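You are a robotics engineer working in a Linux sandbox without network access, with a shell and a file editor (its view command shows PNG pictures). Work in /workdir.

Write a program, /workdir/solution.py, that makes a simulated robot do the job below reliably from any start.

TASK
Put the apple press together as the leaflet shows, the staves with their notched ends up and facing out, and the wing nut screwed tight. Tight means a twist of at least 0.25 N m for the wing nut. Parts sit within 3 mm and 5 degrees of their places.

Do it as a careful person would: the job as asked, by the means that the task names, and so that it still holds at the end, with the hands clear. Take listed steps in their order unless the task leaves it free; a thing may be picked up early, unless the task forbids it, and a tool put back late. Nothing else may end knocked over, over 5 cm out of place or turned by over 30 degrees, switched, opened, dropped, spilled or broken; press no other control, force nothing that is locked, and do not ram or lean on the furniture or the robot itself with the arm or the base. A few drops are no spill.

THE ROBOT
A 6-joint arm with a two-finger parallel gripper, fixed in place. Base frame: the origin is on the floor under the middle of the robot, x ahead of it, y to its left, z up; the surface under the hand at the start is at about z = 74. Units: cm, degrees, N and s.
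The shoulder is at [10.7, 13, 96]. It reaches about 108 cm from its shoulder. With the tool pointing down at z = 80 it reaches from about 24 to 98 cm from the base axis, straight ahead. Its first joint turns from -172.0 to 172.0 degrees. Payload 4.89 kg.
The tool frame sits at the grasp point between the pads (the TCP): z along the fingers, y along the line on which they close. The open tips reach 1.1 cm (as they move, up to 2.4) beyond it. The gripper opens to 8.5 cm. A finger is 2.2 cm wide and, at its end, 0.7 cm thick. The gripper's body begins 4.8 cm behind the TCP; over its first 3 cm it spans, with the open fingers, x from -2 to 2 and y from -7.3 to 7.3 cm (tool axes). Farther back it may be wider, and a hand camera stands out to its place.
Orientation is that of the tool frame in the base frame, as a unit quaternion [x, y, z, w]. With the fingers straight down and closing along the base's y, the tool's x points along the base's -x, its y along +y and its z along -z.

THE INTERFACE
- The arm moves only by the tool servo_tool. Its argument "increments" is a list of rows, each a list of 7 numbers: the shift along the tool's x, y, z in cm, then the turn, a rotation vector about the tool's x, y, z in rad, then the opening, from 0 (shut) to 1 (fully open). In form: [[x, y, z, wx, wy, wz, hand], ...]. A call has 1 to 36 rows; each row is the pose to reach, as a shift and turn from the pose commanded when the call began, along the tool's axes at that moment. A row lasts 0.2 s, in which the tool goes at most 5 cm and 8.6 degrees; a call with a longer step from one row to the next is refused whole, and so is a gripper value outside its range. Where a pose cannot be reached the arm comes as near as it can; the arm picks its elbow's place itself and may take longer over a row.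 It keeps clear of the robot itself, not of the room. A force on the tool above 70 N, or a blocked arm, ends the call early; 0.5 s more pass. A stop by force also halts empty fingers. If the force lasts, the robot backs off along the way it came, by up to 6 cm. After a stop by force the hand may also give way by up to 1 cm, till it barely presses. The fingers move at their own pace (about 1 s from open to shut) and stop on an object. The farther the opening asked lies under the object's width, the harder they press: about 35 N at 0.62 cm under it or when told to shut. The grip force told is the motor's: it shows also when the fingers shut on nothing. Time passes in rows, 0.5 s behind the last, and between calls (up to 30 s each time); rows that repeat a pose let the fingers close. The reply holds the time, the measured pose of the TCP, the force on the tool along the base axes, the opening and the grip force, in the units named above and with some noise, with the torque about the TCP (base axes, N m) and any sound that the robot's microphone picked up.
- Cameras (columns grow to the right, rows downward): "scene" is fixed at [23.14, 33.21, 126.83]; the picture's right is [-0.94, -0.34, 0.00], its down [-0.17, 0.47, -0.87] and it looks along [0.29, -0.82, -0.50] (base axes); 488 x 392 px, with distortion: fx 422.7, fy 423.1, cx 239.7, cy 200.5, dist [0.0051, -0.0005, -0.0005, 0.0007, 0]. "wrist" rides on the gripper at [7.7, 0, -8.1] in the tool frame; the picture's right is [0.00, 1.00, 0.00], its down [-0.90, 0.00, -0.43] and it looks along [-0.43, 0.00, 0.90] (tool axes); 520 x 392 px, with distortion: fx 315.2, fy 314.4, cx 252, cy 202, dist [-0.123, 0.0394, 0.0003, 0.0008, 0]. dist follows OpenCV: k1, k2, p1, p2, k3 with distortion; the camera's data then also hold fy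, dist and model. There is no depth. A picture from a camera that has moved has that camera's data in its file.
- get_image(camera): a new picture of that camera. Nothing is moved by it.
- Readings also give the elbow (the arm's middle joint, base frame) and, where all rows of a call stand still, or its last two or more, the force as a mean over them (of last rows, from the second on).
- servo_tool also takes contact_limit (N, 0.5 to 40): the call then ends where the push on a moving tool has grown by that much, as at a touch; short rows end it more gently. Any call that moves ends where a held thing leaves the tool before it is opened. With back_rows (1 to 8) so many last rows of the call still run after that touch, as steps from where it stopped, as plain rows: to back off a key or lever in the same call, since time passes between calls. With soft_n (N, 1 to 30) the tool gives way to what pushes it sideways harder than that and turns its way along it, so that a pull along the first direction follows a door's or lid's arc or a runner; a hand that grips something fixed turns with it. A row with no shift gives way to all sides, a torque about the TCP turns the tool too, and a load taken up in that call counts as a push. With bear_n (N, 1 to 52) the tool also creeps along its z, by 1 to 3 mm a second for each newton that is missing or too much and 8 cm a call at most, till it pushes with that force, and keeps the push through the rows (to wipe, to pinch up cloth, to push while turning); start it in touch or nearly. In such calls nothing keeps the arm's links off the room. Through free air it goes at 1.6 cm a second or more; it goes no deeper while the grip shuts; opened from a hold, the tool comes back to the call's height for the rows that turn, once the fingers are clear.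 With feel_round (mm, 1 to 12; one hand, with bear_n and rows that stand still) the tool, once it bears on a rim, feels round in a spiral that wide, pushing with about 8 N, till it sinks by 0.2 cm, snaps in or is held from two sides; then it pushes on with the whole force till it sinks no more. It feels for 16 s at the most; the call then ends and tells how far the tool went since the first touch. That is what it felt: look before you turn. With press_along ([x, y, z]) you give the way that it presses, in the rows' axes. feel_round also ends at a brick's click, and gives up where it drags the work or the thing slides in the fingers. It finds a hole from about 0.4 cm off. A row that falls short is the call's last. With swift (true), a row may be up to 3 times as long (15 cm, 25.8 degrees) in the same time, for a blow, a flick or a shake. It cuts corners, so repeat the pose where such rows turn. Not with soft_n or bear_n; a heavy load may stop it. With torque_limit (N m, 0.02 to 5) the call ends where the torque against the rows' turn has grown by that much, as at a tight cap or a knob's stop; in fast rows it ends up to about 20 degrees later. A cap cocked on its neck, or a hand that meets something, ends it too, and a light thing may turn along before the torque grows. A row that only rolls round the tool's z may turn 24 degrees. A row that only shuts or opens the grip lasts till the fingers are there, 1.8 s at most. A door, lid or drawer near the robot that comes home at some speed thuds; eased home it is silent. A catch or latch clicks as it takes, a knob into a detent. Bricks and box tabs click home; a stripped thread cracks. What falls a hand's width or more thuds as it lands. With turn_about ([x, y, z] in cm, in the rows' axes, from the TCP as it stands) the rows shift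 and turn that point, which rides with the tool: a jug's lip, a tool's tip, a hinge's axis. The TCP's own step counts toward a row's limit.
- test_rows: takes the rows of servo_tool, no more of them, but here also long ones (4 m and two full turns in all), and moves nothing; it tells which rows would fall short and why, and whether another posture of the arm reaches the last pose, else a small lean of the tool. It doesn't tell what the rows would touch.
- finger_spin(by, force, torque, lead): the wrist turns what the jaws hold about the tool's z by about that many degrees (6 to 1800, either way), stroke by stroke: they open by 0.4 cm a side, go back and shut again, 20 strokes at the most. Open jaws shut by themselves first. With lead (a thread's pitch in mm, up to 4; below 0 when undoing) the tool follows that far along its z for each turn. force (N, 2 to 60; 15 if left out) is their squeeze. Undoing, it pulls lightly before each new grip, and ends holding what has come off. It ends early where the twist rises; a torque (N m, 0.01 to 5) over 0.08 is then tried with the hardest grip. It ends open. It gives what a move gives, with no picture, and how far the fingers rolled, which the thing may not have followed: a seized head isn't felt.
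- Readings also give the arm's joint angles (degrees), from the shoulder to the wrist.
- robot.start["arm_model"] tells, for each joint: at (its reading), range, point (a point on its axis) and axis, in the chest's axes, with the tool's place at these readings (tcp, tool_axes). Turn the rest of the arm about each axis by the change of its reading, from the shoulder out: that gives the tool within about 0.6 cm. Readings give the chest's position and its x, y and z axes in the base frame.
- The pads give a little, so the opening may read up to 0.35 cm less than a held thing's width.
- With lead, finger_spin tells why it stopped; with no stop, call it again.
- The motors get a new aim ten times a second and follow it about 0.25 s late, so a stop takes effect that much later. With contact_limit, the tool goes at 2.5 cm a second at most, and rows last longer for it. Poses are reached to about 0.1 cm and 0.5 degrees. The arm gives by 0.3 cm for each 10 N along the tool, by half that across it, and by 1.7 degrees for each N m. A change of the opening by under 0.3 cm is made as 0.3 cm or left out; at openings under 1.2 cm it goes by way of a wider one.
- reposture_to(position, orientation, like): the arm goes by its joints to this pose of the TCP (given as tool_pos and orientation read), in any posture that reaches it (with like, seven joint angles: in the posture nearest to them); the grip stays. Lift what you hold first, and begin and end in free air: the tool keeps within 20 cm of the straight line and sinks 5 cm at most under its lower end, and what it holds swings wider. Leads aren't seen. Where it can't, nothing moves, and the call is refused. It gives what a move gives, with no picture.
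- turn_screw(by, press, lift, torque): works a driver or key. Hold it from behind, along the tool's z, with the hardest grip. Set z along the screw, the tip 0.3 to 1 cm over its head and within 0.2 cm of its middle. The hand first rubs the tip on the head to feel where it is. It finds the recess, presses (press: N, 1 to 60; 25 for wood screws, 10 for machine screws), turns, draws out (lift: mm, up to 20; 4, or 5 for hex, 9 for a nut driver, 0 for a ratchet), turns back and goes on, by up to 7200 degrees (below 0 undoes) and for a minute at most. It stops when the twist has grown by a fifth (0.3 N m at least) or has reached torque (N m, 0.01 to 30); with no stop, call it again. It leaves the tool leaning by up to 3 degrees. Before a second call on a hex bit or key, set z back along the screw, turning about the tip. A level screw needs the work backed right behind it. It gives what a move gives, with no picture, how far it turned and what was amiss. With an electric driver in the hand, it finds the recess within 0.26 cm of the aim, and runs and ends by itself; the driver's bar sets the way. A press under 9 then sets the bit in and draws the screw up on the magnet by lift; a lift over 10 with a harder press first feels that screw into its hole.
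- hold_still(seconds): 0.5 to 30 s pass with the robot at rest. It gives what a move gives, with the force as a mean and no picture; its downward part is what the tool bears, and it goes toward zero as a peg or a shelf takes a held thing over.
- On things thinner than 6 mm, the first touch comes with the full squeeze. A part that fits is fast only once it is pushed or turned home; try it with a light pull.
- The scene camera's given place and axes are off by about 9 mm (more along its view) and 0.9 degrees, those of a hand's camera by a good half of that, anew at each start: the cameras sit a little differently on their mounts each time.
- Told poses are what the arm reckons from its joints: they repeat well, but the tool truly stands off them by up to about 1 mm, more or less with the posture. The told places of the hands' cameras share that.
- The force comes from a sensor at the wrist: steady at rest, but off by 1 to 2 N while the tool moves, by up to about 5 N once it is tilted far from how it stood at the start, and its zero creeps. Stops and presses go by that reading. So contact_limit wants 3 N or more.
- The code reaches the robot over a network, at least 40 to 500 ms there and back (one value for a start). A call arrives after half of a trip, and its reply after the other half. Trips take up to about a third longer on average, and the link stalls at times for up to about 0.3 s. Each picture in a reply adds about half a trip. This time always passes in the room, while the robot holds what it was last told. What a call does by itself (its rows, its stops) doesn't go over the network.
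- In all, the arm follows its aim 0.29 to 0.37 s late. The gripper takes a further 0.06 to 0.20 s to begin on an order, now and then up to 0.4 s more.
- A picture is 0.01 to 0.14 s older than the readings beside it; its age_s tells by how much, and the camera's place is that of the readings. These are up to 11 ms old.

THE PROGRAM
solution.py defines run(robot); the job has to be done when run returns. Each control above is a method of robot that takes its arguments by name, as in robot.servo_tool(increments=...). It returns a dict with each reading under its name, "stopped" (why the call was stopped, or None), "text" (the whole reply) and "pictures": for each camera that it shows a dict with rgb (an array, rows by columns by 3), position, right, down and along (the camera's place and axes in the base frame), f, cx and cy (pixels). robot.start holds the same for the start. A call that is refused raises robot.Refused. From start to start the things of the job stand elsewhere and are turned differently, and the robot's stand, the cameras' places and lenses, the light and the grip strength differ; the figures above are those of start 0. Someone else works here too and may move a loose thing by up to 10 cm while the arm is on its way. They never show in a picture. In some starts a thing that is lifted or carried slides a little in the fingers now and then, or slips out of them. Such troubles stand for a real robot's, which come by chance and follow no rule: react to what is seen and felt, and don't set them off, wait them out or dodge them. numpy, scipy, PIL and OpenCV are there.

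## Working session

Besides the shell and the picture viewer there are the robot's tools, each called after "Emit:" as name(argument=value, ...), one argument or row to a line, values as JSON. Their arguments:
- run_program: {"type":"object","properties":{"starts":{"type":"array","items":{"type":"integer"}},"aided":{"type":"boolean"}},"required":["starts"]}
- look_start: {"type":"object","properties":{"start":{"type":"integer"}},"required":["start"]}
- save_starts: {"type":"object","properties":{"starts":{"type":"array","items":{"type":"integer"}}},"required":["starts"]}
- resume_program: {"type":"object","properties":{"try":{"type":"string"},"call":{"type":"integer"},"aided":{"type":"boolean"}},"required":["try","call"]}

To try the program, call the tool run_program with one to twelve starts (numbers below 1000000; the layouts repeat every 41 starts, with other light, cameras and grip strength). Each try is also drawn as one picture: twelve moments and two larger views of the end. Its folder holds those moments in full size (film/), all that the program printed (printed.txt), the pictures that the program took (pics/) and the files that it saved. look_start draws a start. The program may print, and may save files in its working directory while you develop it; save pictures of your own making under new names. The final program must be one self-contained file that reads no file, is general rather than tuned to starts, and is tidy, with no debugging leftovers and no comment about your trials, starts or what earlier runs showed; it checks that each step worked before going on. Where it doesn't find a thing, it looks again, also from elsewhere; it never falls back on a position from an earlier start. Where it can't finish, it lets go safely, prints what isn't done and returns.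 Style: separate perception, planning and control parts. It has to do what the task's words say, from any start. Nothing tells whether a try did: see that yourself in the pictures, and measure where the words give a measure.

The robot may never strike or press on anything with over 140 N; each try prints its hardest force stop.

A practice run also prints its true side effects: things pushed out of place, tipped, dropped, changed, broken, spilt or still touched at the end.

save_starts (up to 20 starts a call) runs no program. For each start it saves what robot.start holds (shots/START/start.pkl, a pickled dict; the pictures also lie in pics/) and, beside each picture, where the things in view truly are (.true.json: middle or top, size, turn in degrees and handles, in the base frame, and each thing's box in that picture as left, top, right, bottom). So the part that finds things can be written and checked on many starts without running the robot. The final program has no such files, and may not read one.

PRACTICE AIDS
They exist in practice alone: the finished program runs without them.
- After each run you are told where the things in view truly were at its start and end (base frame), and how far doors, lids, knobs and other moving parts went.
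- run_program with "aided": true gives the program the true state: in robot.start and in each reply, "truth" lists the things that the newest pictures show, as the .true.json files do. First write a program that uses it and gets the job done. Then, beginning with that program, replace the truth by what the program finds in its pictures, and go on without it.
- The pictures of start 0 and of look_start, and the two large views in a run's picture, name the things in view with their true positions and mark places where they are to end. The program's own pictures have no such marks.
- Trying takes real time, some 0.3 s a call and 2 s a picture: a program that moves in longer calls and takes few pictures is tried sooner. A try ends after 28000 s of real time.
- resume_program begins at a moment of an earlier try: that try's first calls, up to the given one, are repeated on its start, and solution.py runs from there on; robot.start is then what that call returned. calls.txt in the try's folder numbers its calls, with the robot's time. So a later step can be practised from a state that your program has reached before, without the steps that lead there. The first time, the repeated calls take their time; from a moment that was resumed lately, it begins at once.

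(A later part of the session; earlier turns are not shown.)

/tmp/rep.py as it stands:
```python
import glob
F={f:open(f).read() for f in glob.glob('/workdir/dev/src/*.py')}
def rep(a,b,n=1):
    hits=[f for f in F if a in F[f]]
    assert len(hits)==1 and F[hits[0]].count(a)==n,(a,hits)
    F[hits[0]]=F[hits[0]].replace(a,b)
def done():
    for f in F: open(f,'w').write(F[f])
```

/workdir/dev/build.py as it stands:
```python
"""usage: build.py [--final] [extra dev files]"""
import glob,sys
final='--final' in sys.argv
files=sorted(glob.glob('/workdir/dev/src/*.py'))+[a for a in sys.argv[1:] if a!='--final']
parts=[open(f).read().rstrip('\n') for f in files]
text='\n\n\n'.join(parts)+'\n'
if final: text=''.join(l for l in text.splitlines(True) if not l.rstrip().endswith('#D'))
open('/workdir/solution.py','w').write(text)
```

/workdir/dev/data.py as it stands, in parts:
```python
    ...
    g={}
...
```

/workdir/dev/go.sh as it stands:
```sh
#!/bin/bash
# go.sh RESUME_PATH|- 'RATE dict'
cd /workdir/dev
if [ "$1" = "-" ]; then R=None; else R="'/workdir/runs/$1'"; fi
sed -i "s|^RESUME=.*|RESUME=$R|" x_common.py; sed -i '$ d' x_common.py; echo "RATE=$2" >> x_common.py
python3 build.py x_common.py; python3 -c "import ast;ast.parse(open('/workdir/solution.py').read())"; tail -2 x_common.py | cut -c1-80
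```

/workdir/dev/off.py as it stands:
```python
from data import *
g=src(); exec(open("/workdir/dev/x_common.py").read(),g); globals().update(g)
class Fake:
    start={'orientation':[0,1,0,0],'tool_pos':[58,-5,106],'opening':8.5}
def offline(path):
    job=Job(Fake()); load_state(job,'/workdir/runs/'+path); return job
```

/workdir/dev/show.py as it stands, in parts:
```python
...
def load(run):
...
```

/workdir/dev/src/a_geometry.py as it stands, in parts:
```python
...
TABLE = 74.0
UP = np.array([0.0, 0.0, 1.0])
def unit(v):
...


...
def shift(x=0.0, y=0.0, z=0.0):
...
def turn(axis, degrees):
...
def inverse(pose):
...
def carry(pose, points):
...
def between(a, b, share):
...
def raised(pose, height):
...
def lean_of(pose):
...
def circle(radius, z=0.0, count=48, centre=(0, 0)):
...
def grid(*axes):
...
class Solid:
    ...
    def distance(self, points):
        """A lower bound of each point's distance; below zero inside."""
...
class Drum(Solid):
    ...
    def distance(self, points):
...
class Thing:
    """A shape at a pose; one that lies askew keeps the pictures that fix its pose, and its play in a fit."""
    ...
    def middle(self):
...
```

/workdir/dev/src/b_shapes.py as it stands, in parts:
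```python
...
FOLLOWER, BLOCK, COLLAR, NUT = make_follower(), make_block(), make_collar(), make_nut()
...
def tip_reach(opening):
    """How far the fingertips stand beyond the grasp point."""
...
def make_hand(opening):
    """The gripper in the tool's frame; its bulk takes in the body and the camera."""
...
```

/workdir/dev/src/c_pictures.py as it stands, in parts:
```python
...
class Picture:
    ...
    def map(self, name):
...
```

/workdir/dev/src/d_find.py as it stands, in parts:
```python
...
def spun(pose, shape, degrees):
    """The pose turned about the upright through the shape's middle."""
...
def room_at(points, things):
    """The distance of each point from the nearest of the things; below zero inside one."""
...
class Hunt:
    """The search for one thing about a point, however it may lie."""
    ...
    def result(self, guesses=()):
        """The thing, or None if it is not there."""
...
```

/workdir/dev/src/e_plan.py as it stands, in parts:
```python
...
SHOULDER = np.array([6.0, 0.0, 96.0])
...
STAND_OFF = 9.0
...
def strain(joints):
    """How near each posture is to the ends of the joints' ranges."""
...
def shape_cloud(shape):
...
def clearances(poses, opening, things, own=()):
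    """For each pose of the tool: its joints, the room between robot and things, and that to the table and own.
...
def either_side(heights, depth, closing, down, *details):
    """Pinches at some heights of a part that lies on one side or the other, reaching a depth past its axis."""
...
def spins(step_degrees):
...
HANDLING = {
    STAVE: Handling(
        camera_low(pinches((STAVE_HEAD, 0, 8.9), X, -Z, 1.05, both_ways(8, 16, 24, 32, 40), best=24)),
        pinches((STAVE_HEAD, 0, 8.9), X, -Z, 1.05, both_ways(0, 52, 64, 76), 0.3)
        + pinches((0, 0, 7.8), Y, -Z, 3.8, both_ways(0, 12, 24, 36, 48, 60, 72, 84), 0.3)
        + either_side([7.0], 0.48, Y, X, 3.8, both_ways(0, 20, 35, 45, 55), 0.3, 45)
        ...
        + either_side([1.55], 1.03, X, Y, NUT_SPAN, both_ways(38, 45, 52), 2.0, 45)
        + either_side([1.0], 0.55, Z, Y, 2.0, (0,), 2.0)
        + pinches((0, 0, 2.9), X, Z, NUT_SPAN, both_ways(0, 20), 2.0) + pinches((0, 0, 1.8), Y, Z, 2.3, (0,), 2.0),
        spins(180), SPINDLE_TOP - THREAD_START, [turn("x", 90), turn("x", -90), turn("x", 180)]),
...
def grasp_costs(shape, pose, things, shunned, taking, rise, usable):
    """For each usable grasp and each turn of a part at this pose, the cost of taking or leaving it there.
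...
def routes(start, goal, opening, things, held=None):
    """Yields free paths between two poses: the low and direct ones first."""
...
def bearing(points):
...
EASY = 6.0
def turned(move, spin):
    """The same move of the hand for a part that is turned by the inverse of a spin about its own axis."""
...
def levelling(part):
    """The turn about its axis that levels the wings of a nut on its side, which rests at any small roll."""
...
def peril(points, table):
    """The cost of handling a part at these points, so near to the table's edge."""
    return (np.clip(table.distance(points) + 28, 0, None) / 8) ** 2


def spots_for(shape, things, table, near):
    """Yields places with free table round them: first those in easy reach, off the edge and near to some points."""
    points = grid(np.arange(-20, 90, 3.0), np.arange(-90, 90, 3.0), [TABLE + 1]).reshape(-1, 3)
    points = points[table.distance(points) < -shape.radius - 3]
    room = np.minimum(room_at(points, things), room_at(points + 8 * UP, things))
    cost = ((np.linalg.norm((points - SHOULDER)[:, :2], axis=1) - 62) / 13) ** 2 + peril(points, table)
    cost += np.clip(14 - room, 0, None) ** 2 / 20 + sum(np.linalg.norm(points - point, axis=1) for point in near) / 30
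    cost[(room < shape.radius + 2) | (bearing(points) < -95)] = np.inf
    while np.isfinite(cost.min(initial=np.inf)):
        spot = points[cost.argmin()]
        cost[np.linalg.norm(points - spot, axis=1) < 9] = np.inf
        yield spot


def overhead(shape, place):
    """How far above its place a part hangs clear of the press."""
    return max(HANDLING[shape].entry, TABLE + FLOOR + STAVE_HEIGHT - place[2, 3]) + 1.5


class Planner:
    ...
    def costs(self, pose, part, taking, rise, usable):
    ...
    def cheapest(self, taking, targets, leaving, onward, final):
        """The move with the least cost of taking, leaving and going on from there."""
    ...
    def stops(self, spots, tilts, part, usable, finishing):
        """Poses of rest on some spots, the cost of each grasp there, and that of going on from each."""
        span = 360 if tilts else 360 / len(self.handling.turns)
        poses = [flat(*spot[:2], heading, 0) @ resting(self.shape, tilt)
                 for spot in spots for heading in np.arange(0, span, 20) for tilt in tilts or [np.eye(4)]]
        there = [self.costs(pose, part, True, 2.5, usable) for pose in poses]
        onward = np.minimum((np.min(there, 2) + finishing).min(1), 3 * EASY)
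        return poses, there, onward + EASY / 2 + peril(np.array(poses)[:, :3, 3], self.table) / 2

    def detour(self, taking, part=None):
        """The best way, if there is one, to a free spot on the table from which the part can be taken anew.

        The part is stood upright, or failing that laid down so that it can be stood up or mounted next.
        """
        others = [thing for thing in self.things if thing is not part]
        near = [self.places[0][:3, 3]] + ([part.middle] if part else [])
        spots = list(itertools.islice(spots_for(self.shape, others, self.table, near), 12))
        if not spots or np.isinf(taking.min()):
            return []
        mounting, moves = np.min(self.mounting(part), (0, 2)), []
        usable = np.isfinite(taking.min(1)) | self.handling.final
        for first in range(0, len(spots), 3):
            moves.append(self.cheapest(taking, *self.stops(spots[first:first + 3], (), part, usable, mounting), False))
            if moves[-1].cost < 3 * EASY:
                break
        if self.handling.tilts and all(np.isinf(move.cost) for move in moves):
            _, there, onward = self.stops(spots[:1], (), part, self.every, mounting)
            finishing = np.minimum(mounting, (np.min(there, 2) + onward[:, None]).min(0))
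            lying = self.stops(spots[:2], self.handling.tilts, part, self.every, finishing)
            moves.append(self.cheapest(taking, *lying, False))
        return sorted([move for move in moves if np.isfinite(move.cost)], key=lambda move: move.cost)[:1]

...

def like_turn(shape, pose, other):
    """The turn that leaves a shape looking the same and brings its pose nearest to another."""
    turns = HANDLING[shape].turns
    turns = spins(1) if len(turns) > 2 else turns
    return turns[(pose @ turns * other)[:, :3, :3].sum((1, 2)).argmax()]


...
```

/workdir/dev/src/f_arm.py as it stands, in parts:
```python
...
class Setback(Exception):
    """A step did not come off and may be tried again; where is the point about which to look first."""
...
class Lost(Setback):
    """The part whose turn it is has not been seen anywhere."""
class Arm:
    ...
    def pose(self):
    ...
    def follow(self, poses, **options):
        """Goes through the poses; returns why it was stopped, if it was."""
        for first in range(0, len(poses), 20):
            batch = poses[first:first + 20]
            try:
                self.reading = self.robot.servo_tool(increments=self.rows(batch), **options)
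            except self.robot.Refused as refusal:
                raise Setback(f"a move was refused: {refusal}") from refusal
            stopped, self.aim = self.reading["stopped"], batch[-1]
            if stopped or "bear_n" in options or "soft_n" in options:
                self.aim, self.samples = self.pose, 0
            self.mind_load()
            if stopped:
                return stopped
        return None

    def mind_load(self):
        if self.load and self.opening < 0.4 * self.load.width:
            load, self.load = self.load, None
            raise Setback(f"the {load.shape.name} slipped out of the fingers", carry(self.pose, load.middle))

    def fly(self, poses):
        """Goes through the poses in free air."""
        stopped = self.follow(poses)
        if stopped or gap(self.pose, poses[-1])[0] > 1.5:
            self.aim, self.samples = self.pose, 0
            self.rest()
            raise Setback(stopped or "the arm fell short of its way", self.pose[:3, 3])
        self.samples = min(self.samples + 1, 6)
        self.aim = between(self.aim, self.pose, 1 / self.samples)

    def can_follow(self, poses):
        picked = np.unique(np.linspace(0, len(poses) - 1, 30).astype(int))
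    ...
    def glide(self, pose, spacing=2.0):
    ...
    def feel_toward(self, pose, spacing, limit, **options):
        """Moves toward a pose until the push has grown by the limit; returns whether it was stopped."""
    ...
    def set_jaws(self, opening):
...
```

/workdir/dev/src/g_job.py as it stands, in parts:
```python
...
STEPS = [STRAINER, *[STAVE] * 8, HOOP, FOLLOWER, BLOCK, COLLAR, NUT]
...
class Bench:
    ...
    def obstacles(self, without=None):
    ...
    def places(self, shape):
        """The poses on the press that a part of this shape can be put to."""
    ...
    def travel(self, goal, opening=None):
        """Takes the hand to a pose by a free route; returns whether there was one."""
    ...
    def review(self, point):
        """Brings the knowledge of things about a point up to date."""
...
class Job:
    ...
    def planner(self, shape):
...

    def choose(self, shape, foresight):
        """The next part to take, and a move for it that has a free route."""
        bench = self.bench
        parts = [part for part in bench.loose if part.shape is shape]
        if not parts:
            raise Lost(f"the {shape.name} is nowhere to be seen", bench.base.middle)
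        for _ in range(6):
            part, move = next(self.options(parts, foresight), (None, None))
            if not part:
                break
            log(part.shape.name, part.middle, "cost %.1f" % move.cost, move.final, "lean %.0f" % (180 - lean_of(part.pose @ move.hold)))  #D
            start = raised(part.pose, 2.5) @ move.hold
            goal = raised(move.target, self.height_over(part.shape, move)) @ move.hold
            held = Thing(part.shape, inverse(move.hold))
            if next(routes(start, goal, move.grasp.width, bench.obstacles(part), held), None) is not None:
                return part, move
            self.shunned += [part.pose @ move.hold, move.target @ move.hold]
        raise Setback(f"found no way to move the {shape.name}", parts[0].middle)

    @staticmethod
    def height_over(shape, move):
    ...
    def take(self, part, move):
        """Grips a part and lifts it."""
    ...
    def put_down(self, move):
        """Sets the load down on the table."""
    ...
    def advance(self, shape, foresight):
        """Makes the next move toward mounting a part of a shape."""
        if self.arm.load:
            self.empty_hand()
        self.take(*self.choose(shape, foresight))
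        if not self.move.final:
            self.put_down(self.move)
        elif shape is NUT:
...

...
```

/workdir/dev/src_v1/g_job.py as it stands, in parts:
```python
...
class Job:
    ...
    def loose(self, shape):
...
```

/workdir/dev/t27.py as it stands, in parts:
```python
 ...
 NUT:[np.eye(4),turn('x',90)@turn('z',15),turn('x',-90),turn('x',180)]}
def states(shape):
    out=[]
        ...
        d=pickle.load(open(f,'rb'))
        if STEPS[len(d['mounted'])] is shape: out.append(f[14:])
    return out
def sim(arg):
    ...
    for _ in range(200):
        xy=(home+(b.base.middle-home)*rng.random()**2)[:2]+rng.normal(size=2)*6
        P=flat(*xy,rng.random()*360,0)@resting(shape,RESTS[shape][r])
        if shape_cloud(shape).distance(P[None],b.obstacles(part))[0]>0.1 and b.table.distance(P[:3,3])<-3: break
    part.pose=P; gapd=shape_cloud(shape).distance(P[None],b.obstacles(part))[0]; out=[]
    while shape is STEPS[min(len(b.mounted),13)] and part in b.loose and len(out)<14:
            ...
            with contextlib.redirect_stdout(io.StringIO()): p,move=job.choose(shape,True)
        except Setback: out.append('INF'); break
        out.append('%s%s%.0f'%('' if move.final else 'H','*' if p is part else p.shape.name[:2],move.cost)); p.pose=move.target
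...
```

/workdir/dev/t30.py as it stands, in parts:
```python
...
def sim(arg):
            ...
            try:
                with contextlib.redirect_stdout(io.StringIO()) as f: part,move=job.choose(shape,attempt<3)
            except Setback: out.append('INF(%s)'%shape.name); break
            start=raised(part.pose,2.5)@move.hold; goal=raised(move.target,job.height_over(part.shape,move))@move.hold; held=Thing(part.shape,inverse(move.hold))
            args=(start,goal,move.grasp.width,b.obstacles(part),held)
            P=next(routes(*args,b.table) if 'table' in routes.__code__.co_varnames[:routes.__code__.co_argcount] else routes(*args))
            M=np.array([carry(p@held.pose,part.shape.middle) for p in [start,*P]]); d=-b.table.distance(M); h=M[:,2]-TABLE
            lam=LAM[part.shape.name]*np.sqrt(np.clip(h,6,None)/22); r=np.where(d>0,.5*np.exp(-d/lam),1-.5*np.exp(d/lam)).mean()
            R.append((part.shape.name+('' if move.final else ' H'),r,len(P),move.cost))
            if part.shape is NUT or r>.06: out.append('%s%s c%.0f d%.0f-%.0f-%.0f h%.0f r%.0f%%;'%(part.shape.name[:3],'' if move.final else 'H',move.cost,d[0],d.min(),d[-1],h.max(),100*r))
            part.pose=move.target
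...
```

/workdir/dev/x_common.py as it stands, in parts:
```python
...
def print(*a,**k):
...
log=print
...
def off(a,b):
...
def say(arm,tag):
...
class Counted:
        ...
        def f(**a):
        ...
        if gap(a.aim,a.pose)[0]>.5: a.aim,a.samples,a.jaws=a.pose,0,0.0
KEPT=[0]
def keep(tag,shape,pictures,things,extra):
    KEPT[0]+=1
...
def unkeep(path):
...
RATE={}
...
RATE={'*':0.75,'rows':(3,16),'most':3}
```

```bash
cd /workdir/dev; python3 rep2.py 039 | cut -c1-600; python3 rep2.py 040 | cut -c1-600; grep -v support ../runs/039_start46/log.txt | head -24 | cut -c1-170
```

```text
== 039_start46 <wing n H3.9/38>
 SAB z102 [344@750] the wing nut OUT {wing 1.08 z75.2 d-0.3,1.0,0 FREE} {wing 1.01 z75.2 d-0.3,1.0,0 FREE} 0.04
 NOTE cut off wing nut
 [344@758] found no way to move the wing nut...........
 Stopped: the wing nut could not be mounted
 Not mounted: wing nut.
== 040_start50 <wing n H3.1/45> [325@678] the wing nut OUT {wing 1.17 z75.2 d0,1.0,0} 0.12 <wing n H3.1/45>
 SAB z100 [325@735] the wing nut OUT {wing 1.16 z75.2 d0.3,-1.0,0 FREE} {wing 1.15 z75.2 d0.3,-1.0,0 FREE} 0.08 <wing n H3.1/43>
 SAB z97 [325@827] the wing nut OUT {wing 1.09 z75.2 d-0.2,1.0,0 FREE} {wing 1.09 z75.2 d0.2,-1.0,0 FREE} 0.07 <wing n H20.4/0> {wing 1.20 z75.2 d0,1.0,0} 0.09 <wing n H3.1/45> <wing n 0.0/0>
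 SAB z98 [325@1042] the wing nut OUT {wing 1.14 z75.1 d0.1,1.0,0 FREE} {wing 1.15 z75.2 d0.1,1.0,0 FREE} 0.06 <wing n H3.0/45> <wing n 0.0/0>
 The press is put together and its wing nut is tight.
resumed /workdir/runs/034_start46/state_344.pkl
STATE 344 t 691.9
wing nut [ 64.21 -34.08  75.16] cost 3.9 False lean 38
  confirm 0.94 [-0.02 -0.12  0.    0.   -0.   -0.  ]
  confirm 0.89 [-0.  0.  0.  0. -0. -0.]
   shut t 712.9  [-1.2, -1.4, 2.8] 5.58 
  held 0.95 0.53 0.81 [0. 0. 0. 0. 0. 0.]
   down [ 0.04 -0.03  0.11 -0.27 -0.07 -0.18] t 732.7 STOP [-1.1, -1.4, 0.4] 5.58 
wing nut [ 31.   -75.    75.69] cost 0.0 True lean 0
  confirm 0.93 [0.06 0.   0.   0.   0.   0.27]
  confirm 0.92 [-0.02 -0.    0.    0.    0.    0.06]
   shut t 750.0  [-0.4, -0.3, 1.0] 5.58 
SABOTAGE wing nut [ 34.26 -72.65 102.11]
Setback: the wing nut slipped out of the fingers
   at [ 34.26 -72.65 102.11] t 758.3 SABOTAGE [-0.3, -0.7, 0.0] 0.0 
  hunt wing nut 1.08 [ 41.98 -70.44  75.16] down [-0.29  0.96  0.01] free 0.92 0.82 0.10
  hunt wing nut 1.01 [ 41.98 -70.44  75.19] down [-0.29  0.96  0.01] free 0.86 0.76 0.13
  found wing nut off 0.04
NOTE cut off wing nut
Setback: found no way to move the wing nut
   at [ 37.45 -61.64  91.81] t 816.0  [-1.3, -0.8, 0.6] 8.5 
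  base again [ 46.37 -59.36] 131.90176639742396
Setback: found no way to move the wing nut
   at [ 36.01 -44.21 100.28] t 850.8  [-0.3, -1.6, 0.4] 8.5 
```

View /workdir/runs/039_start46/film.png

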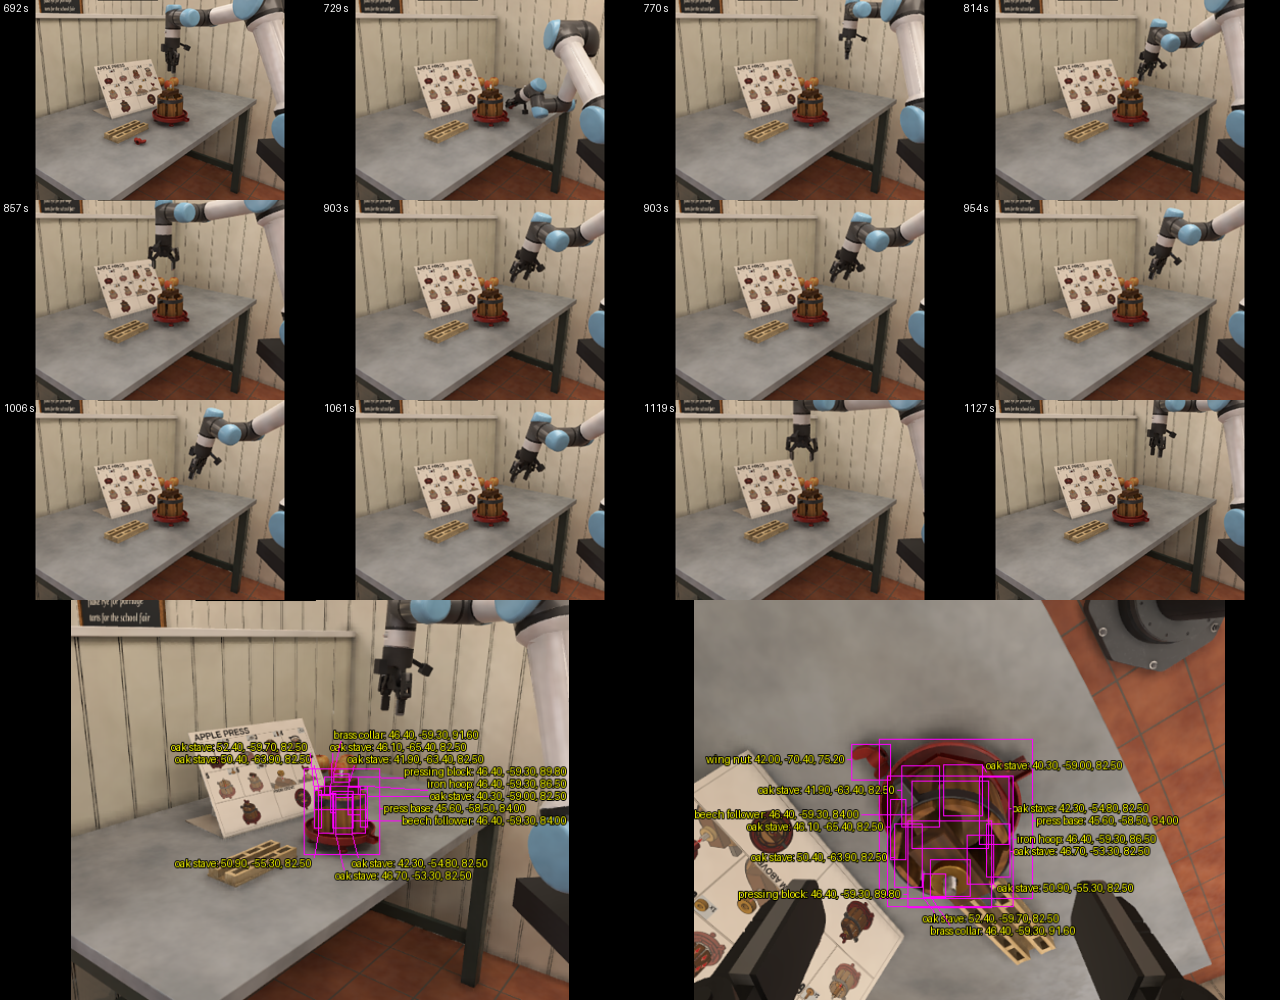

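```bash
cd /workdir/dev; cat > /tmp/e3.py <<'E'
exec(open('/tmp/rep.py').read())
rep('''def like_turn(shape, pose, other):''','''def ways_out(part, things, table):
    """The shifts along the table that a hemmed-in part has room for; first those that free it most."""
    cloud, every, found = shape_cloud(part.shape), np.ones(len(HANDLING[part.shape].grasps), bool), []
    for way in np.r_[circle(5, count=24), circle(10, count=24)]:
        poses = np.array([shift(*share * way) @ part.pose for share in np.linspace(0, 1, 9)])
        room = cloud.distance(poses, things)
        if room.min() > min(room[0] - 0.25, 0.5) and table.distance(part.middle + way) < -10:
            cost = grasp_costs(part.shape, poses[-1] @ levelling(part), things, (), True, 2.5, every).min()
            found.append((min(cost, 2 * EASY) - room[-1] - room.min() + peril(part.middle + way, table), way))
    return [way for _, way in sorted(found, key=lambda pair: pair[0])]


def pushes(part, things, table):
    """Yields the tool's poses before and after a push that slides a part out with the shut fingertips."""
    leans = [(0, 0), *itertools.product((15, 30, 45), range(0, 360, 30))]
    tools = np.concatenate([turn("z", toward) @ turn("x", 180 + lean) @ spins(30) for lean, toward in leans])
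    tools = tools @ shift(z=-tip_reach(0))
    sag = -(tools[:, 2] @ np.c_[make_hand(0).corners, np.ones(len(make_hand(0).corners))].T).min(1)
    skin = carry(part.pose, shape_cloud(part.shape).points).reshape(-1, 3) - part.middle
    for way in ways_out(part, things, table):
        ahead = unit(way)
        behind = -(skin @ ahead)[np.abs(skin @ np.cross(UP, ahead)) < 1.5].min() + 1.7
        starts = shift(*part.middle[:2] - behind * ahead[:2], max(part.middle[2] - 0.8, TABLE + 0.3)) @ tools
        starts[:, 2, 3] += sag
        starts = starts[starts[:, :3, 2] @ ahead > -0.2]
        cost, stroke = 1 + starts[:, 2, 2], way + ahead
        for share, back in [*itertools.product((0, 1), (0, 2, 4.5, STAND_OFF)), (0.25, 0), (0.5, 0), (0.75, 0)]:
            poses = shift(*share * stroke) @ starts @ shift(z=-back)
            joints, room, under = clearances(poses, 0, things, [part] * (share == 0))
            cost = cost + strain(joints) + np.clip(1 - room / 2, 0, 1) ** 2
            free = (room > 0.2) & (under > 0.15)
            starts, cost = starts[free], cost[free]
        if len(starts):
            yield starts[cost.argmin()], shift(*stroke) @ starts[cost.argmin()]


def like_turn(shape, pose, other):''')
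rep('''        + either_side([1.0], 0.55, Z, Y, 2.0, (0,), 2.0)
''','''        + either_side([1.0], 0.55, Z, Y, 2.0, (0,), 2.0)
''')
rep('''        """The next part to take, and a move for it that has a free route."""
        bench = self.bench
        parts = [part for part in bench.loose if part.shape is shape]
        if not parts:
            raise Lost(f"the {shape.name} is nowhere to be seen", bench.base.middle)
''','''        """The next part to take and a move for it that has a free route, or None."""
        bench = self.bench
''')
rep("def choose(self, shape, foresight):","def choose(self, parts, foresight):")
rep('''        raise Setback(f"found no way to move the {shape.name}", parts[0].middle)
''','''        return None

    def nudge(self, parts):
        """Slides one of the parts, none of which can be gripped where it lies, to where it has more room."""
        arm, bench = self.arm, self.bench
        arm.set_jaws(0)
        for part in parts:
            for start, end in itertools.islice(pushes(part, bench.obstacles(part), bench.table), 4):
                if bench.travel(start @ shift(z=-STAND_OFF)):
                    log("NOTE nudge", part.shape.name, part.middle, (end - start)[:3, 3], start[:3, 2])  #D
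                    bench.loose.remove(part)
                    if not arm.feel_toward(start, 0.5, 5):
                        arm.feel_toward(end, 0.5, 5)
                    say(arm, "pushed %s" % off(end, arm.pose))  #D
                    arm.glide(between(arm.aim, start, 0.05) @ shift(z=-STAND_OFF))
                    return bench.review(part.middle + (end - start)[:3, 3])
        raise Setback(f"found no way to move the {parts[0].shape.name}", parts[0].middle)
''')
rep('''        self.take(*self.choose(shape, foresight))
        if not self.move.final:
''','''        parts = [part for part in self.bench.loose if part.shape is shape]
        if not parts:
            raise Lost(f"the {shape.name} is nowhere to be seen", self.bench.base.middle)
        choice = self.choose(parts, foresight)
        if not choice:
            self.nudge(parts)
            return
        self.take(*choice)
        if not self.move.final:
''')
done()
import re
for n in ('t25.py','t30.py','t27.py'):
    s=open('/workdir/dev/'+n).read().replace('job.choose(shape,','choose(job,shape,'); open('/workdir/dev/'+n,'w').write(s)
open('/workdir/dev/off.py','a').write('''def choose(job,shape,f):
    c=job.choose([p for p in job.bench.loose if p.shape is shape],f)
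    if not c: raise Setback('none')
    return c
''')
s=open('/workdir/dev/t27.py').read()
s=s.replace("except Setback: out.append('INF'); break","""except Setback:
            t1=time.time(); q=next(pushes(part,b.obstacles(part),b.table),None)
            if q is None: out.append('INF'); break
            w=(q[1]-q[0])[:3,3]; out.append('PUSH%.0f/%.0f(%.0fs)'%(np.linalg.norm(w),180-lean_of(q[0]),time.time()-t1))
            for _ in range(30):
                P=shift(*w-unit(w))@spun(part.pose,shape,rng.normal()*30)
                if shape_cloud(shape).distance(P[None],b.obstacles(part))[0]>0: break
            part.pose=P; continue""")
s=s.replace("rng.random()**2)[:2]","rng.random()**POW)[:2]").replace("def states","POW=float(sys.argv[4]) if len(sys.argv)>4 else 2\ndef states")
s=s.replace("if STEPS[len(d['mounted'])] is shape:","if len(d['mounted'])<14 and STEPS[len(d['mounted'])] is shape:")
s=s.replace("    part.pose=P; gapd","    part.pose=P; part.askew=[]; gapd")
open('/workdir/dev/t27.py','w').write(s)
E
python3 /tmp/e3.py; cat > t31.py <<'E'
exec(open('off.py').read())
job=offline('034_start46/state_344.pkl'); b=job.bench
shape,P,things,x=unkeep(sorted(glob.glob('/workdir/runs/039_start46/hunt_*.pkl'))[1])
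part=Hunt(shape,P,things,x,b.clutter).result(); b.loose=[part]; print(part.middle,part.pose.round(2))
t=time.time(); print(len(ways_out(part,b.obstacles(part),b.table)),time.time()-t)
for s,e in itertools.islice(pushes(part,b.obstacles(part),b.table),4): print(s[:3,3],s[:3,2],(e-s)[:3,3],time.time()-t)
E
export OMP_NUM_THREADS=1 OPENBLAS_NUM_THREADS=1; python3 t31.py
```

```text
  hunt wing nut 1.01 [ 41.98 -70.44  75.19] down [-0.29  0.96  0.01] free 0.86 0.76 0.13
[ 41.98 -70.44  75.19] [[  0.67   0.2    0.71  40.77]
 [  0.68   0.22  -0.7  -69.25]
 [ -0.29   0.96   0.01  75.17]
 [  0.     0.     0.     1.  ]]
26 3.085113525390625
[ 46.23 -70.97  76.98] [ 0.13  0.22 -0.97] [-11.   0.   0.] 6.712163686752319
[ 45.83 -72.08  77.03] [ 0.13  0.22 -0.97] [-10.63   2.85   0.  ] 7.459386110305786
[ 38.53 -68.62  77.11] [ 0.43  0.25 -0.87] [ 7.78 -7.78  0.  ] 7.705064535140991
[ 37.8  -69.22  77.11] [ 0.43  0.25 -0.87] [ 9.53 -5.5   0.  ] 8.006587982177734
```

```bash
cd /workdir/dev; ./go.sh - "{'*':0.75,'rows':(3,16),'most':3}" >/dev/null
```

```text
(no output)
```

Emit:
resume_program(
  try="034_start46",
  call=344,
  aided=true,
)

```text
start 46: the program ran to its end; ended at 2114 s after 647 calls; force stops 0; side effects: gk press nut on the floor; picture: runs/041_start46/film.png
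truly, at the start (base frame, cm): press base middle [45.6, -58.5, 84.0], turned -138.0 degrees; oak stave middle [81.0, -58.6, 79.5], turned 58.0 degrees; oak stave middle [82.2, -44.5, 79.5], turned 160.0 degrees; oak stave middle [80.3, -31.8, 79.5], turned -28.0 degrees; oak stave middle [59.2, -41.8, 79.5], turned 121.0 degrees; oak stave middle [59.6, -65.2, 79.5], turned 142.0 degrees; oak stave middle [63.9, -62.6, 79.5], turned 174.0 degrees; oak stave middle [76.5, -53.6, 79.5], turned 103.0 degrees; oak stave middle [43.6, -37.9, 79.5], turned 101.0 degrees; steel strainer middle [38.3, -80.6, 75.2], turned 113.0 degrees; iron hoop middle [24.3, -68.9, 74.9], turned -129.0 degrees; beech follower middle [28.7, -99.3, 78.6], turned 119.0 degrees; pressing block middle [82.4, -24.5, 75.2], turned 113.0 degrees; brass collar middle [37.3, -43.0, 74.6], turned 8.0 degrees; wing nut middle [64.2, -34.1, 75.2], turned -32.0 degrees
truly, at the end (base frame, cm): press base middle [45.6, -58.5, 84.0], turned -138.0 degrees; oak stave middle [41.9, -63.4, 82.5], turned -48.0 degrees; oak stave middle [50.4, -63.9, 82.5], turned 42.0 degrees; oak stave middle [42.3, -54.8, 82.5], turned -138.0 degrees; oak stave middle [50.9, -55.3, 82.5], turned 132.0 degrees; oak stave middle [46.7, -53.3, 82.5], turned 177.0 degrees; oak stave middle [46.1, -65.4, 82.5], turned -3.0 degrees; oak stave middle [40.3, -59.0, 82.5], turned -93.0 degrees; oak stave middle [52.4, -59.7, 82.5], turned 87.0 degrees; steel strainer middle [46.4, -59.3, 78.2], turned 132.0 degrees; iron hoop middle [46.4, -59.3, 86.5], turned 42.0 degrees; beech follower middle [46.4, -59.3, 84.0], turned 148.0 degrees; pressing block middle [46.4, -59.3, 89.8], turned -138.0 degrees; brass collar middle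 [46.4, -59.3, 91.6], turned 107.0 degrees; wing nut middle [52.9, 8.6, 1.4], turned -178.0 degrees
Setback: the wing nut slipped out of the fingers
Setback: the wing nut slipped out of the fingers
Setback: the wing nut slipped out of the fingers
Setback: the wing nut is nowhere to be seen
Setback: the wing nut is nowhere to be seen
Setback: the wing nut is nowhere to be seen
Stopped: the wing nut could not be mounted
Traceback (most recent call last):
  File "solution.py", line 2263, in run
    stage()
    ~~~~~^^
  File "solution.py", line 2226, in assemble
    raise Setback(f"the {shape.name} could not be mounted")
<run_path>.Setback: the wing nut could not be mounted
Not mounted: wing nut.
```

```bash
cd /workdir/dev; python3 rep2.py 041 | cut -c1-600; grep -A1 nudge ../runs/041_start46/log.txt
```

```text
== 041_start46 <wing n H3.9/38>
 SAB z104 [344@712] the wing nut OUT {wing 1.11 z75.5 d0.5,0.8,0.3 FREE} {wing 1.13 z75.6 d-0.5,-0.8,0.3 FREE} 0.04
 NOTE cut off wing nut
 NOTE nudge wing nut [ 60.24 -45.49  75.59] [5.5  9.53 0.  ] [ 0.61 -0.35 -0.71] {wing 1.16 z75.1 d-0.3,-1.0,0 FREE} {wing 1.16 z75.2 d-0.3,-1.0,0 FREE} 0.02 <wing n H9.8/0>
 SAB z83 [344@913] the wing nut OUT {wing 1.17 z75.2 d0.3,-1.0,0 FREE} {wing 1.17 z75.2 d0.3,-1.0,0 FREE} 0.06 <wing n H3.1/45>
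 SAB z101 [344@1006] the wing nut OUT
 [344@1015] the wing nut is nowhere to be seen
 [344@1381] the wing nut is nowhere to be seen
 [344@1738] the wing nut is nowhere to be seen
 Stopped: the wing nut could not be mounted
 Not mounted: wing nut.
NOTE nudge wing nut [ 60.24 -45.49  75.59] [5.5  9.53 0.  ] [ 0.61 -0.35 -0.71]
   pushed [-0.08  0.01  0.04 -0.25  0.    0.2 ] t 813.2  [-2.7, -1.9, 2.7] 0.0 
```

```bash
cd /workdir/dev; grep -E "^wing nut|SABOTAGE wing|hunt" ../runs/041_start46/log.txt | cut -c1-110;  grep -E "^wing nut|SABOTAGE wing|hunt| at " ../runs/040_start50/log.txt | cut -c1-110
```

```text
wing nut [ 64.21 -34.08  75.16] cost 3.9 False lean 38
SABOTAGE wing nut [ 59.17 -47.84 103.85]
  hunt wing nut 1.11 [ 60.23 -45.49  75.53] down [0.47 0.84 0.28] free 0.92 0.92 0.12
  hunt wing nut 1.13 [ 60.24 -45.49  75.59] down [-0.47 -0.84  0.28] free 0.93 0.94 0.19
  hunt wing nut 1.16 [ 64.3  -38.3   75.11] down [-0.3  -0.96  0.01] free 0.98 0.94 0.05
  hunt wing nut 1.16 [ 64.31 -38.3   75.18] down [-0.29 -0.96  0.01] free 0.97 0.95 0.13
wing nut [ 64.31 -38.3   75.18] cost 9.8 False lean 0
SABOTAGE wing nut [ 60.01 -38.94  83.04]
  hunt wing nut 1.17 [ 52.55 -38.72  75.15] down [ 0.28 -0.96  0.01] free 0.98 0.94 0.11
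  hunt wing nut 1.17 [ 52.55 -38.72  75.18] down [ 0.29 -0.96  0.01] free 0.98 0.95 0.13
wing nut [ 52.55 -38.72  75.18] cost 3.1 False lean 45
SABOTAGE wing nut [ 50.09 -54.68 101.07]
wing nut [40.74 65.41 75.16] cost 3.1 False lean 45
   at [41.74 65.17 91.61] t 682.7 stopped in row 4: the held thing left the tool; the commanded pose is now th
  hunt wing nut 1.17 [36.26 67.09 75.16] down [0. 1. 0.]  0.94 0.91 0.12
wing nut [36.26 67.09 75.16] cost 3.1 False lean 45
SABOTAGE wing nut [ 41.47  64.7  100.13]
   at [ 41.47  64.7  100.13] t 743.3 SABOTAGE [-3.0, 0.5, 0.0] 0.0 
  hunt wing nut 1.16 [32.28 70.24 75.18] down [ 0.29 -0.96  0.01] free 0.97 0.93 0.14
  hunt wing nut 1.15 [32.27 70.25 75.18] down [ 0.29 -0.96  0.03] free 0.97 0.94 0.14
wing nut [32.27 70.25 75.18] cost 3.1 False lean 43
SABOTAGE wing nut [48.15 60.09 97.26]
   at [48.15 60.09 97.26] t 836.4 SABOTAGE [-0.8, -1.1, -0.4] 0.0 
  hunt wing nut 1.09 [41.85 54.88 75.16] down [-0.18  0.98 -0.01] free 0.94 0.76 -0.57
  hunt wing nut 1.09 [41.86 54.84 75.22] down [ 0.17 -0.99  0.01] free 0.94 0.77 -0.52
wing nut [41.86 54.84 75.22] cost 20.4 False lean 0
  hunt wing nut 1.20 [39.81 62.98 75.16] down [-0.  1.  0.]  0.96 0.95 0.12
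wing nut [39.81 62.98 75.16] cost 3.1 False lean 45
wing nut [82.    9.   75.69] cost 0.0 True lean 0
SABOTAGE wing nut [70.8  18.93 98.39]
   at [70.8  18.93 98.39] t 1052.0 SABOTAGE [0.6, 2.3, -0.9] 0.0 
  hunt wing nut 1.14 [71.35  4.35 75.13] down [ 0.13  0.99 -0.01] free 0.96 0.93 0.09
  hunt wing nut 1.15 [71.32  4.34 75.2 ] down [ 0.13  0.99 -0.  ] free 0.96 0.95 0.16
wing nut [71.32  4.34 75.2 ] cost 3.0 False lean 45
wing nut [85.   21.   75.69] cost 0.0 True lean 0
```

```bash
cd /workdir/dev; cat > t32.py <<'E'
"""nut-only carry sim"""
import sys,time,glob,re,io,contextlib,collections
exec(open('off.py').read())
S={}
for f in sorted(glob.glob('/workdir/runs/0*/state_*.pkl')):
    if 23<=int(f.split('/')[3][:3])<35:
        d=pickle.load(open(f,'rb'))
        if len(d['mounted'])==13 and d['loose']: S[int(f.split('/')[3].split('start')[1])%41]=f[14:]
def sim(s):
    job=offline(S[s]); b=job.bench; out=[]; R=np.zeros(4); t0=time.time()
    for attempt in range(5):
        try:
            with contextlib.redirect_stdout(io.StringIO()) as f: part,move=choose(job,NUT,attempt<3)
        except Setback: out.append('INF'); break
        start=raised(part.pose,2.5)@move.hold; goal=raised(move.target,job.height_over(part.shape,move))@move.hold; held=Thing(part.shape,inverse(move.hold))
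        P=next(routes(start,goal,move.grasp.width,b.obstacles(part),held))
        M=np.array([carry(p@held.pose,part.shape.middle) for p in [start,*P]]); d=-b.table.distance(M); h=M[:,2]-TABLE
        over=np.linalg.norm((M-b.base.middle)[:,:2],axis=1)<11
        lam=np.where(over,16,9*np.sqrt(np.clip(h,6,None)/22)); r=np.where(d>0,.5*np.exp(-d/lam),1-.5*np.exp(d/lam)); ds=np.linalg.norm(np.diff(M,axis=0),axis=1)
        R+=[r.mean(),r[1:]@ds/50,ds.sum(),1]; out.append('c%.0f d%.0f h%.0f L%.0f%s;'%(move.cost,d[-1],h.max(),ds.sum(),'*'*int(over.any() and not move.final)))
        part.pose=move.target
        if move.final: break
    if len(sys.argv)>1: print(s,' '.join(out),'%.0fs'%(time.time()-t0),flush=True)
    return R
if __name__=='__main__':
    from multiprocessing import Pool
    print('mean risk, length risk, length, carries',np.mean(Pool(2).map(sim,sorted(S),1),0).round(3).tolist())
E
export OMP_NUM_THREADS=1 OPENBLAS_NUM_THREADS=1; time python3 t32.py v | sort -n | paste - - | cut -c1-170
```

```text
0 c4 d32 h12 L43; c0 d17 h23 L64; 4s	mean risk, length risk, length, carries [0.08, 0.098, 122.268, 2.194]
1 c4 d31 h17 L59; c0 d27 h23 L51; 3s	2 c7 d32 h12 L62; c3 d32 h8 L9; c0 d27 h23 L53; 26s
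3 c3 d32 h17 L55; c0 d13 h23 L56; 3s	4 c4 d29 h17 L59; c0 d22 h23 L57; 4s
5 c4 d24 h32 L113*; c0 d25 h27 L48; 3s	6 c3 d32 h8 L20; c0 d24 h23 L57; 3s
7 c3 d29 h8 L16; c0 d27 h23 L54; 4s	8 c7 d32 h22 L79; c3 d32 h17 L45; c0 d27 h23 L56; 27s
9 c3 d25 h17 L99; c0 d23 h23 L40; 4s	10 c3 d26 h32 L125*; c0 d27 h23 L41; 3s
11 c4 d20 h12 L31; c0 d22 h23 L69; 4s	12 c3 d22 h12 L29; c0 d27 h27 L71; 5s
13 c3 d24 h32 L130*; c0 d27 h23 L42; 4s	14 c3 d33 h17 L59; c0 d26 h27 L64; 4s
15 c4 d32 h17 L49; c0 d27 h27 L64; 3s	17 c3 d33 h8 L14; c0 d24 h23 L54; 3s
18 c6 d36 h8 L13; c3 d36 h12 L32; c0 d27 h23 L53; 26s	20 c5 d29 h17 L60; c0 d26 h23 L59; 3s
23 c6 d32 h8 L38; c3 d32 h8 L17; c0 d27 h27 L67; 24s	24 c6 d24 h8 L49; c3 d33 h8 L19; c0 d26 h27 L66; 28s
25 c3 d29 h13 L50; c0 d27 h27 L59; 4s	26 c5 d20 h12 L39; c0 d25 h27 L77; 2s
27 c5 d32 h22 L73; c0 d17 h23 L36; 2s	28 c7 d25 h22 L110; c3 d31 h17 L48; c0 d14 h27 L49; 20s
29 c3 d28 h22 L107; c0 d19 h23 L37; 5s	30 c5 d32 h27 L78*; c0 d9 h23 L41; 4s
31 c3 d32 h17 L72; c0 d17 h23 L56; 5s	32 c5 d32 h13 L57; c0 d27 h23 L50; 4s
33 c3 d33 h12 L57; c0 d12 h27 L49; 5s	34 c8 d33 h4 L3; c3 d33 h8 L9; c0 d26 h23 L45; 22s
35 c3 d29 h12 L61; c0 d25 h23 L60; 4s	36 c3 d23 h27 L118*; c0 d27 h27 L49; 3s
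37 c3 d26 h32 L120*; c0 d24 h23 L39; 4s	38 c3 d22 h12 L40; c0 d27 h27 L70; 5s
39 c4 d21 h12 L54; c0 d27 h23 L73; 4s	
real	2m25.176s
user	4m42.716s
sys	0m0.933s
```

```bash
cd /workdir/dev; cat > /tmp/e4.py <<'E'
exec(open('/tmp/rep.py').read())
a=F['/workdir/dev/src/e_plan.py']; i=a.index('def spots_for('); j=a.index('def overhead(')
rep(a[i:j],'''def spots_for(shape, things, table, source, press):
    """Yields places with free table round them, each with its cost, the cheapest first.

    Good ones are in easy reach, well off the edge, and near to both a source and the press.
    """
    points = grid(np.arange(-20, 100, 3.0), np.arange(-90, 90, 3.0), [TABLE + 1]).reshape(-1, 3)
    points = points[(table.distance(points) < -shape.radius - 3) & (bearing(points) > -95)]
    low, high = room_at(points, things), room_at(points + 8 * UP, things)
    cost = ((np.linalg.norm((points - SHOULDER)[:, :2], axis=1) - 62) / 13) ** 2 + peril(points, table)
    cost += np.clip(14 - np.minimum(low + 4, high), 0, None) ** 2 / 20
    cost += np.linalg.norm(points - source, axis=1) / 15 + np.linalg.norm(points - press, axis=1) / 25
    cost[np.minimum(low, high) < shape.radius + 2] = np.inf
    least = cost.min(initial=np.inf)
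    while np.isfinite(cost.min(initial=np.inf)):
        spot = points[cost.argmin()]
        yield spot, cost.min() - least
        cost[np.linalg.norm(points - spot, axis=1) < 9] = np.inf


''')
rep('''                 for spot in spots for heading in''','''                 for spot, _ in spots for heading in''')
rep('''        return poses, there, onward + EASY / 2 + peril(np.array(poses)[:, :3, 3], self.table) / 2
''','''        return poses, there, onward + EASY / 2 + np.repeat([cost for _, cost in spots], len(poses) // len(spots))
''')
rep('''        near = [self.places[0][:3, 3]] + ([part.middle] if part else [])
        spots = list(itertools.islice(spots_for(self.shape, others, self.table, near), 12))
''','''        press = self.places[0][:3, 3]
        spots = list(itertools.islice(spots_for(self.shape, others, self.table, part.middle if part else press, press), 12))
''')
done()
E
python3 /tmp/e4.py; export OMP_NUM_THREADS=1 OPENBLAS_NUM_THREADS=1; time python3 t32.py v | sort -n | paste - - | cut -c1-170
```

```text
0 c4 d31 h17 L57; c0 d17 h23 L62; 5s	mean risk, length risk, length, carries [0.091, 0.095, 104.981, 2.194]
1 c4 d21 h17 L58; c0 d27 h23 L64; 3s	2 c7 d17 h8 L20; c3 d17 h12 L33; c0 d27 h28 L45; 28s
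3 c3 d37 h8 L21; c0 d13 h23 L42; 4s	4 c4 d17 h12 L34; c0 d22 h23 L59; 4s
5 c4 d16 h12 L33; c0 d25 h23 L48; 3s	6 c3 d32 h12 L32; c0 d24 h23 L57; 4s
7 c3 d26 h8 L13; c0 d27 h23 L57; 5s	8 c7 d32 h22 L76; c3 d32 h12 L35; c0 d27 h27 L60; 26s
9 c3 d20 h12 L30; c0 d23 h27 L76; 5s	10 c3 d20 h27 L107*; c0 d27 h23 L40; 4s
11 c3 d20 h12 L31; c0 d22 h23 L69; 4s	12 c3 d19 h12 L34; c0 d27 h23 L62; 5s
13 c3 d18 h8 L16; c0 d27 h23 L66; 5s	14 c3 d18 h8 L14; c0 d26 h23 L66; 4s
15 c4 d32 h17 L49; c0 d27 h27 L64; 3s	17 c3 d33 h8 L14; c0 d24 h23 L54; 4s
18 c6 d33 h8 L15; c3 d33 h12 L23; c0 d27 h23 L52; 23s	20 c5 d29 h17 L60; c0 d26 h23 L59; 3s
23 c6 d32 h8 L38; c3 d32 h8 L17; c0 d27 h27 L67; 25s	24 c6 d24 h8 L54; c3 d24 h8 L11; c0 d26 h23 L61; 27s
25 c3 d29 h13 L50; c0 d27 h27 L59; 4s	26 c5 d20 h12 L39; c0 d25 h27 L77; 2s
27 c5 d23 h27 L94; c0 d17 h23 L41; 2s	28 c6 d34 h8 L50; c3 d34 h8 L9; c0 d14 h23 L36; 20s
29 c3 d18 h12 L28; c0 d19 h23 L73; 4s	30 c5 d28 h27 L73; c0 d9 h23 L38; 4s
31 c3 d37 h26 L75; c0 d17 h27 L47; 4s	32 c5 d32 h13 L57; c0 d27 h23 L50; 4s
33 c3 d20 h8 L18; c0 d12 h27 L82; 4s	34 c8 d33 h4 L3; c3 d33 h8 L9; c0 d26 h23 L45; 20s
35 c3 d22 h32 L102*; c0 d25 h23 L39; 4s	36 c3 d21 h12 L34; c0 d27 h27 L71; 3s
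37 c3 d15 h12 L33; c0 d24 h27 L55; 3s	38 c3 d20 h8 L20; c0 d27 h23 L61; 5s
39 c5 d21 h48 L111; c0 d27 h27 L44; 4s	
real	2m23.096s
user	4m39.842s
sys	0m0.509s
```

```bash
cd /workdir/dev; sed -i 's|return (np.clip(table.distance(points) + 28, 0, None) / 8) \*\* 2|return (np.clip(table.distance(points) + 29, 0, None) / 5.5) ** 2|' src/e_plan.py; export OMP_NUM_THREADS=1 OPENBLAS_NUM_THREADS=1; python3 t32.py; (timeout 400 python3 t27.py "wing nut" 24 1 1 > /tmp/nut.txt 2>&1); cut -d' ' -f3- /tmp/nut.txt | cut -c1-150
```

```text
mean risk, length risk, length, carries [0.086, 0.1, 109.151, 2.194]
0 030_start29/state_395.pkl rest 0 [ 54. -22.] gap 4.0 *0 0s
1 030_start31/state_345.pkl rest 1 [ 31. -12.] gap 4.0 H*3 *0 4s
2 032_start35/state_408.pkl rest 2 [47. 25.] gap 4.0 H*3 *0 4s
4 032_start33/state_344.pkl rest 0 [41. 35.] gap 4.0 *0 0s
5 034_start45/state_346.pkl rest 1 [ 1. 49.] gap 4.0 H*4 *0 4s
6 033_start27/state_400.pkl rest 2 [67. 14.] gap 2.4 H*5 *0 3s
3 030_start27/state_474.pkl rest 3 [59. -2.] gap 0.4 PUSH11/30(3s) H*13 H*3 *0 21s
8 023_start3/state_366.pkl rest 0 [ 50. -39.] gap 1.8 H*5 *0 4s
9 025_start15/state_413.pkl rest 1 [66. 20.] gap 3.5 H*16 *0 2s
10 024_start8/state_443.pkl rest 2 [ 34. -40.] gap 3.7 H*7 *0 2s
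7 034_start42/state_350.pkl rest 3 [ 72. -25.] gap 0.2 PUSH6/45(3s) H*9 H*4 *0 25s
12 034_start47/state_388.pkl rest 0 [ 66. -31.] gap 4.0 *0 0s
13 025_start15/state_413.pkl rest 1 [63. 14.] gap 0.7 H*9 H*3 *0 23s
11 034_start49/state_386.pkl rest 3 [ 37. -35.] gap 4.0 H*23 H*6 H*3 *0 46s
14 034_start47/state_388.pkl rest 2 [ 56. -27.] gap 1.5 H*20 H*3 *0 25s
16 032_start33/state_344.pkl rest 0 [50. 18.] gap 2.0 H*5 *0 4s
15 025_start14/state_348.pkl rest 3 [22. 59.] gap 1.2 H*7 H*3 *0 22s
18 030_start27/state_474.pkl rest 2 [61. -1.] gap 1.4 PUSH11/45(2s) H*3 *0 5s
17 033_start36/state_332.pkl rest 1 [ 67. -43.] gap 0.5 H*11 H*3 *0 24s
20 025_start20/state_314.pkl rest 0 [44. 22.] gap 4.0 *0 0s
21 032_start34/state_342.pkl rest 1 [ 57. -11.] gap 1.1 H*17 *0 2s
22 023_start4/state_327.pkl rest 2 [35. 47.] gap 0.8 H*10 H*3 *0 20s
19 024_start12/state_312.pkl rest 3 [72.  8.] gap 2.0 H*12 H*3 *0 29s
23 023_start2/state_383.pkl rest 3 [65. -3.] gap 4.0 H*7 H*3 *0 23s
```

```bash
cd /workdir/dev; python3 - <<'E'
s=open('x_common.py').read()
s=s.replace("KEPT=[0]\n","""        if 'lay' in RATE:
            shape=STEPS[len(job.bench.mounted)]; part=[p for p in job.bench.loose if p.shape is shape][0]; pl=job.planner(shape); roll=levelling(part)
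            taking=pl.costs(part.pose@roll,part,True,2.5,pl.every); others=job.bench.obstacles(part)
            spots=list(itertools.islice(spots_for(shape,others,job.bench.table,part.middle,job.bench.base.middle),2))
            poses,there,_=pl.stops(spots,[turn(*RATE['lay'])],part,pl.every,np.zeros(len(pl.every)))
            job.take(part,turned(pl.cheapest(taking,poses,there,0,False),roll)); job.put_down(job.move)
KEPT=[0]
""")
open('x_common.py','w').write(s)
E
sed -i 's|spots = list(itertools.islice(spots_for(self.shape, others, self.table, part.middle if part else press, press), 12))|source = part.middle if part else press\n        spots = list(itertools.islice(spots_for(self.shape, others, self.table, source, press), 12))|' src/e_plan.py; ./go.sh - "{'*':0,'lay':('x',180)}" >/dev/null
```

```text
(no output)
```

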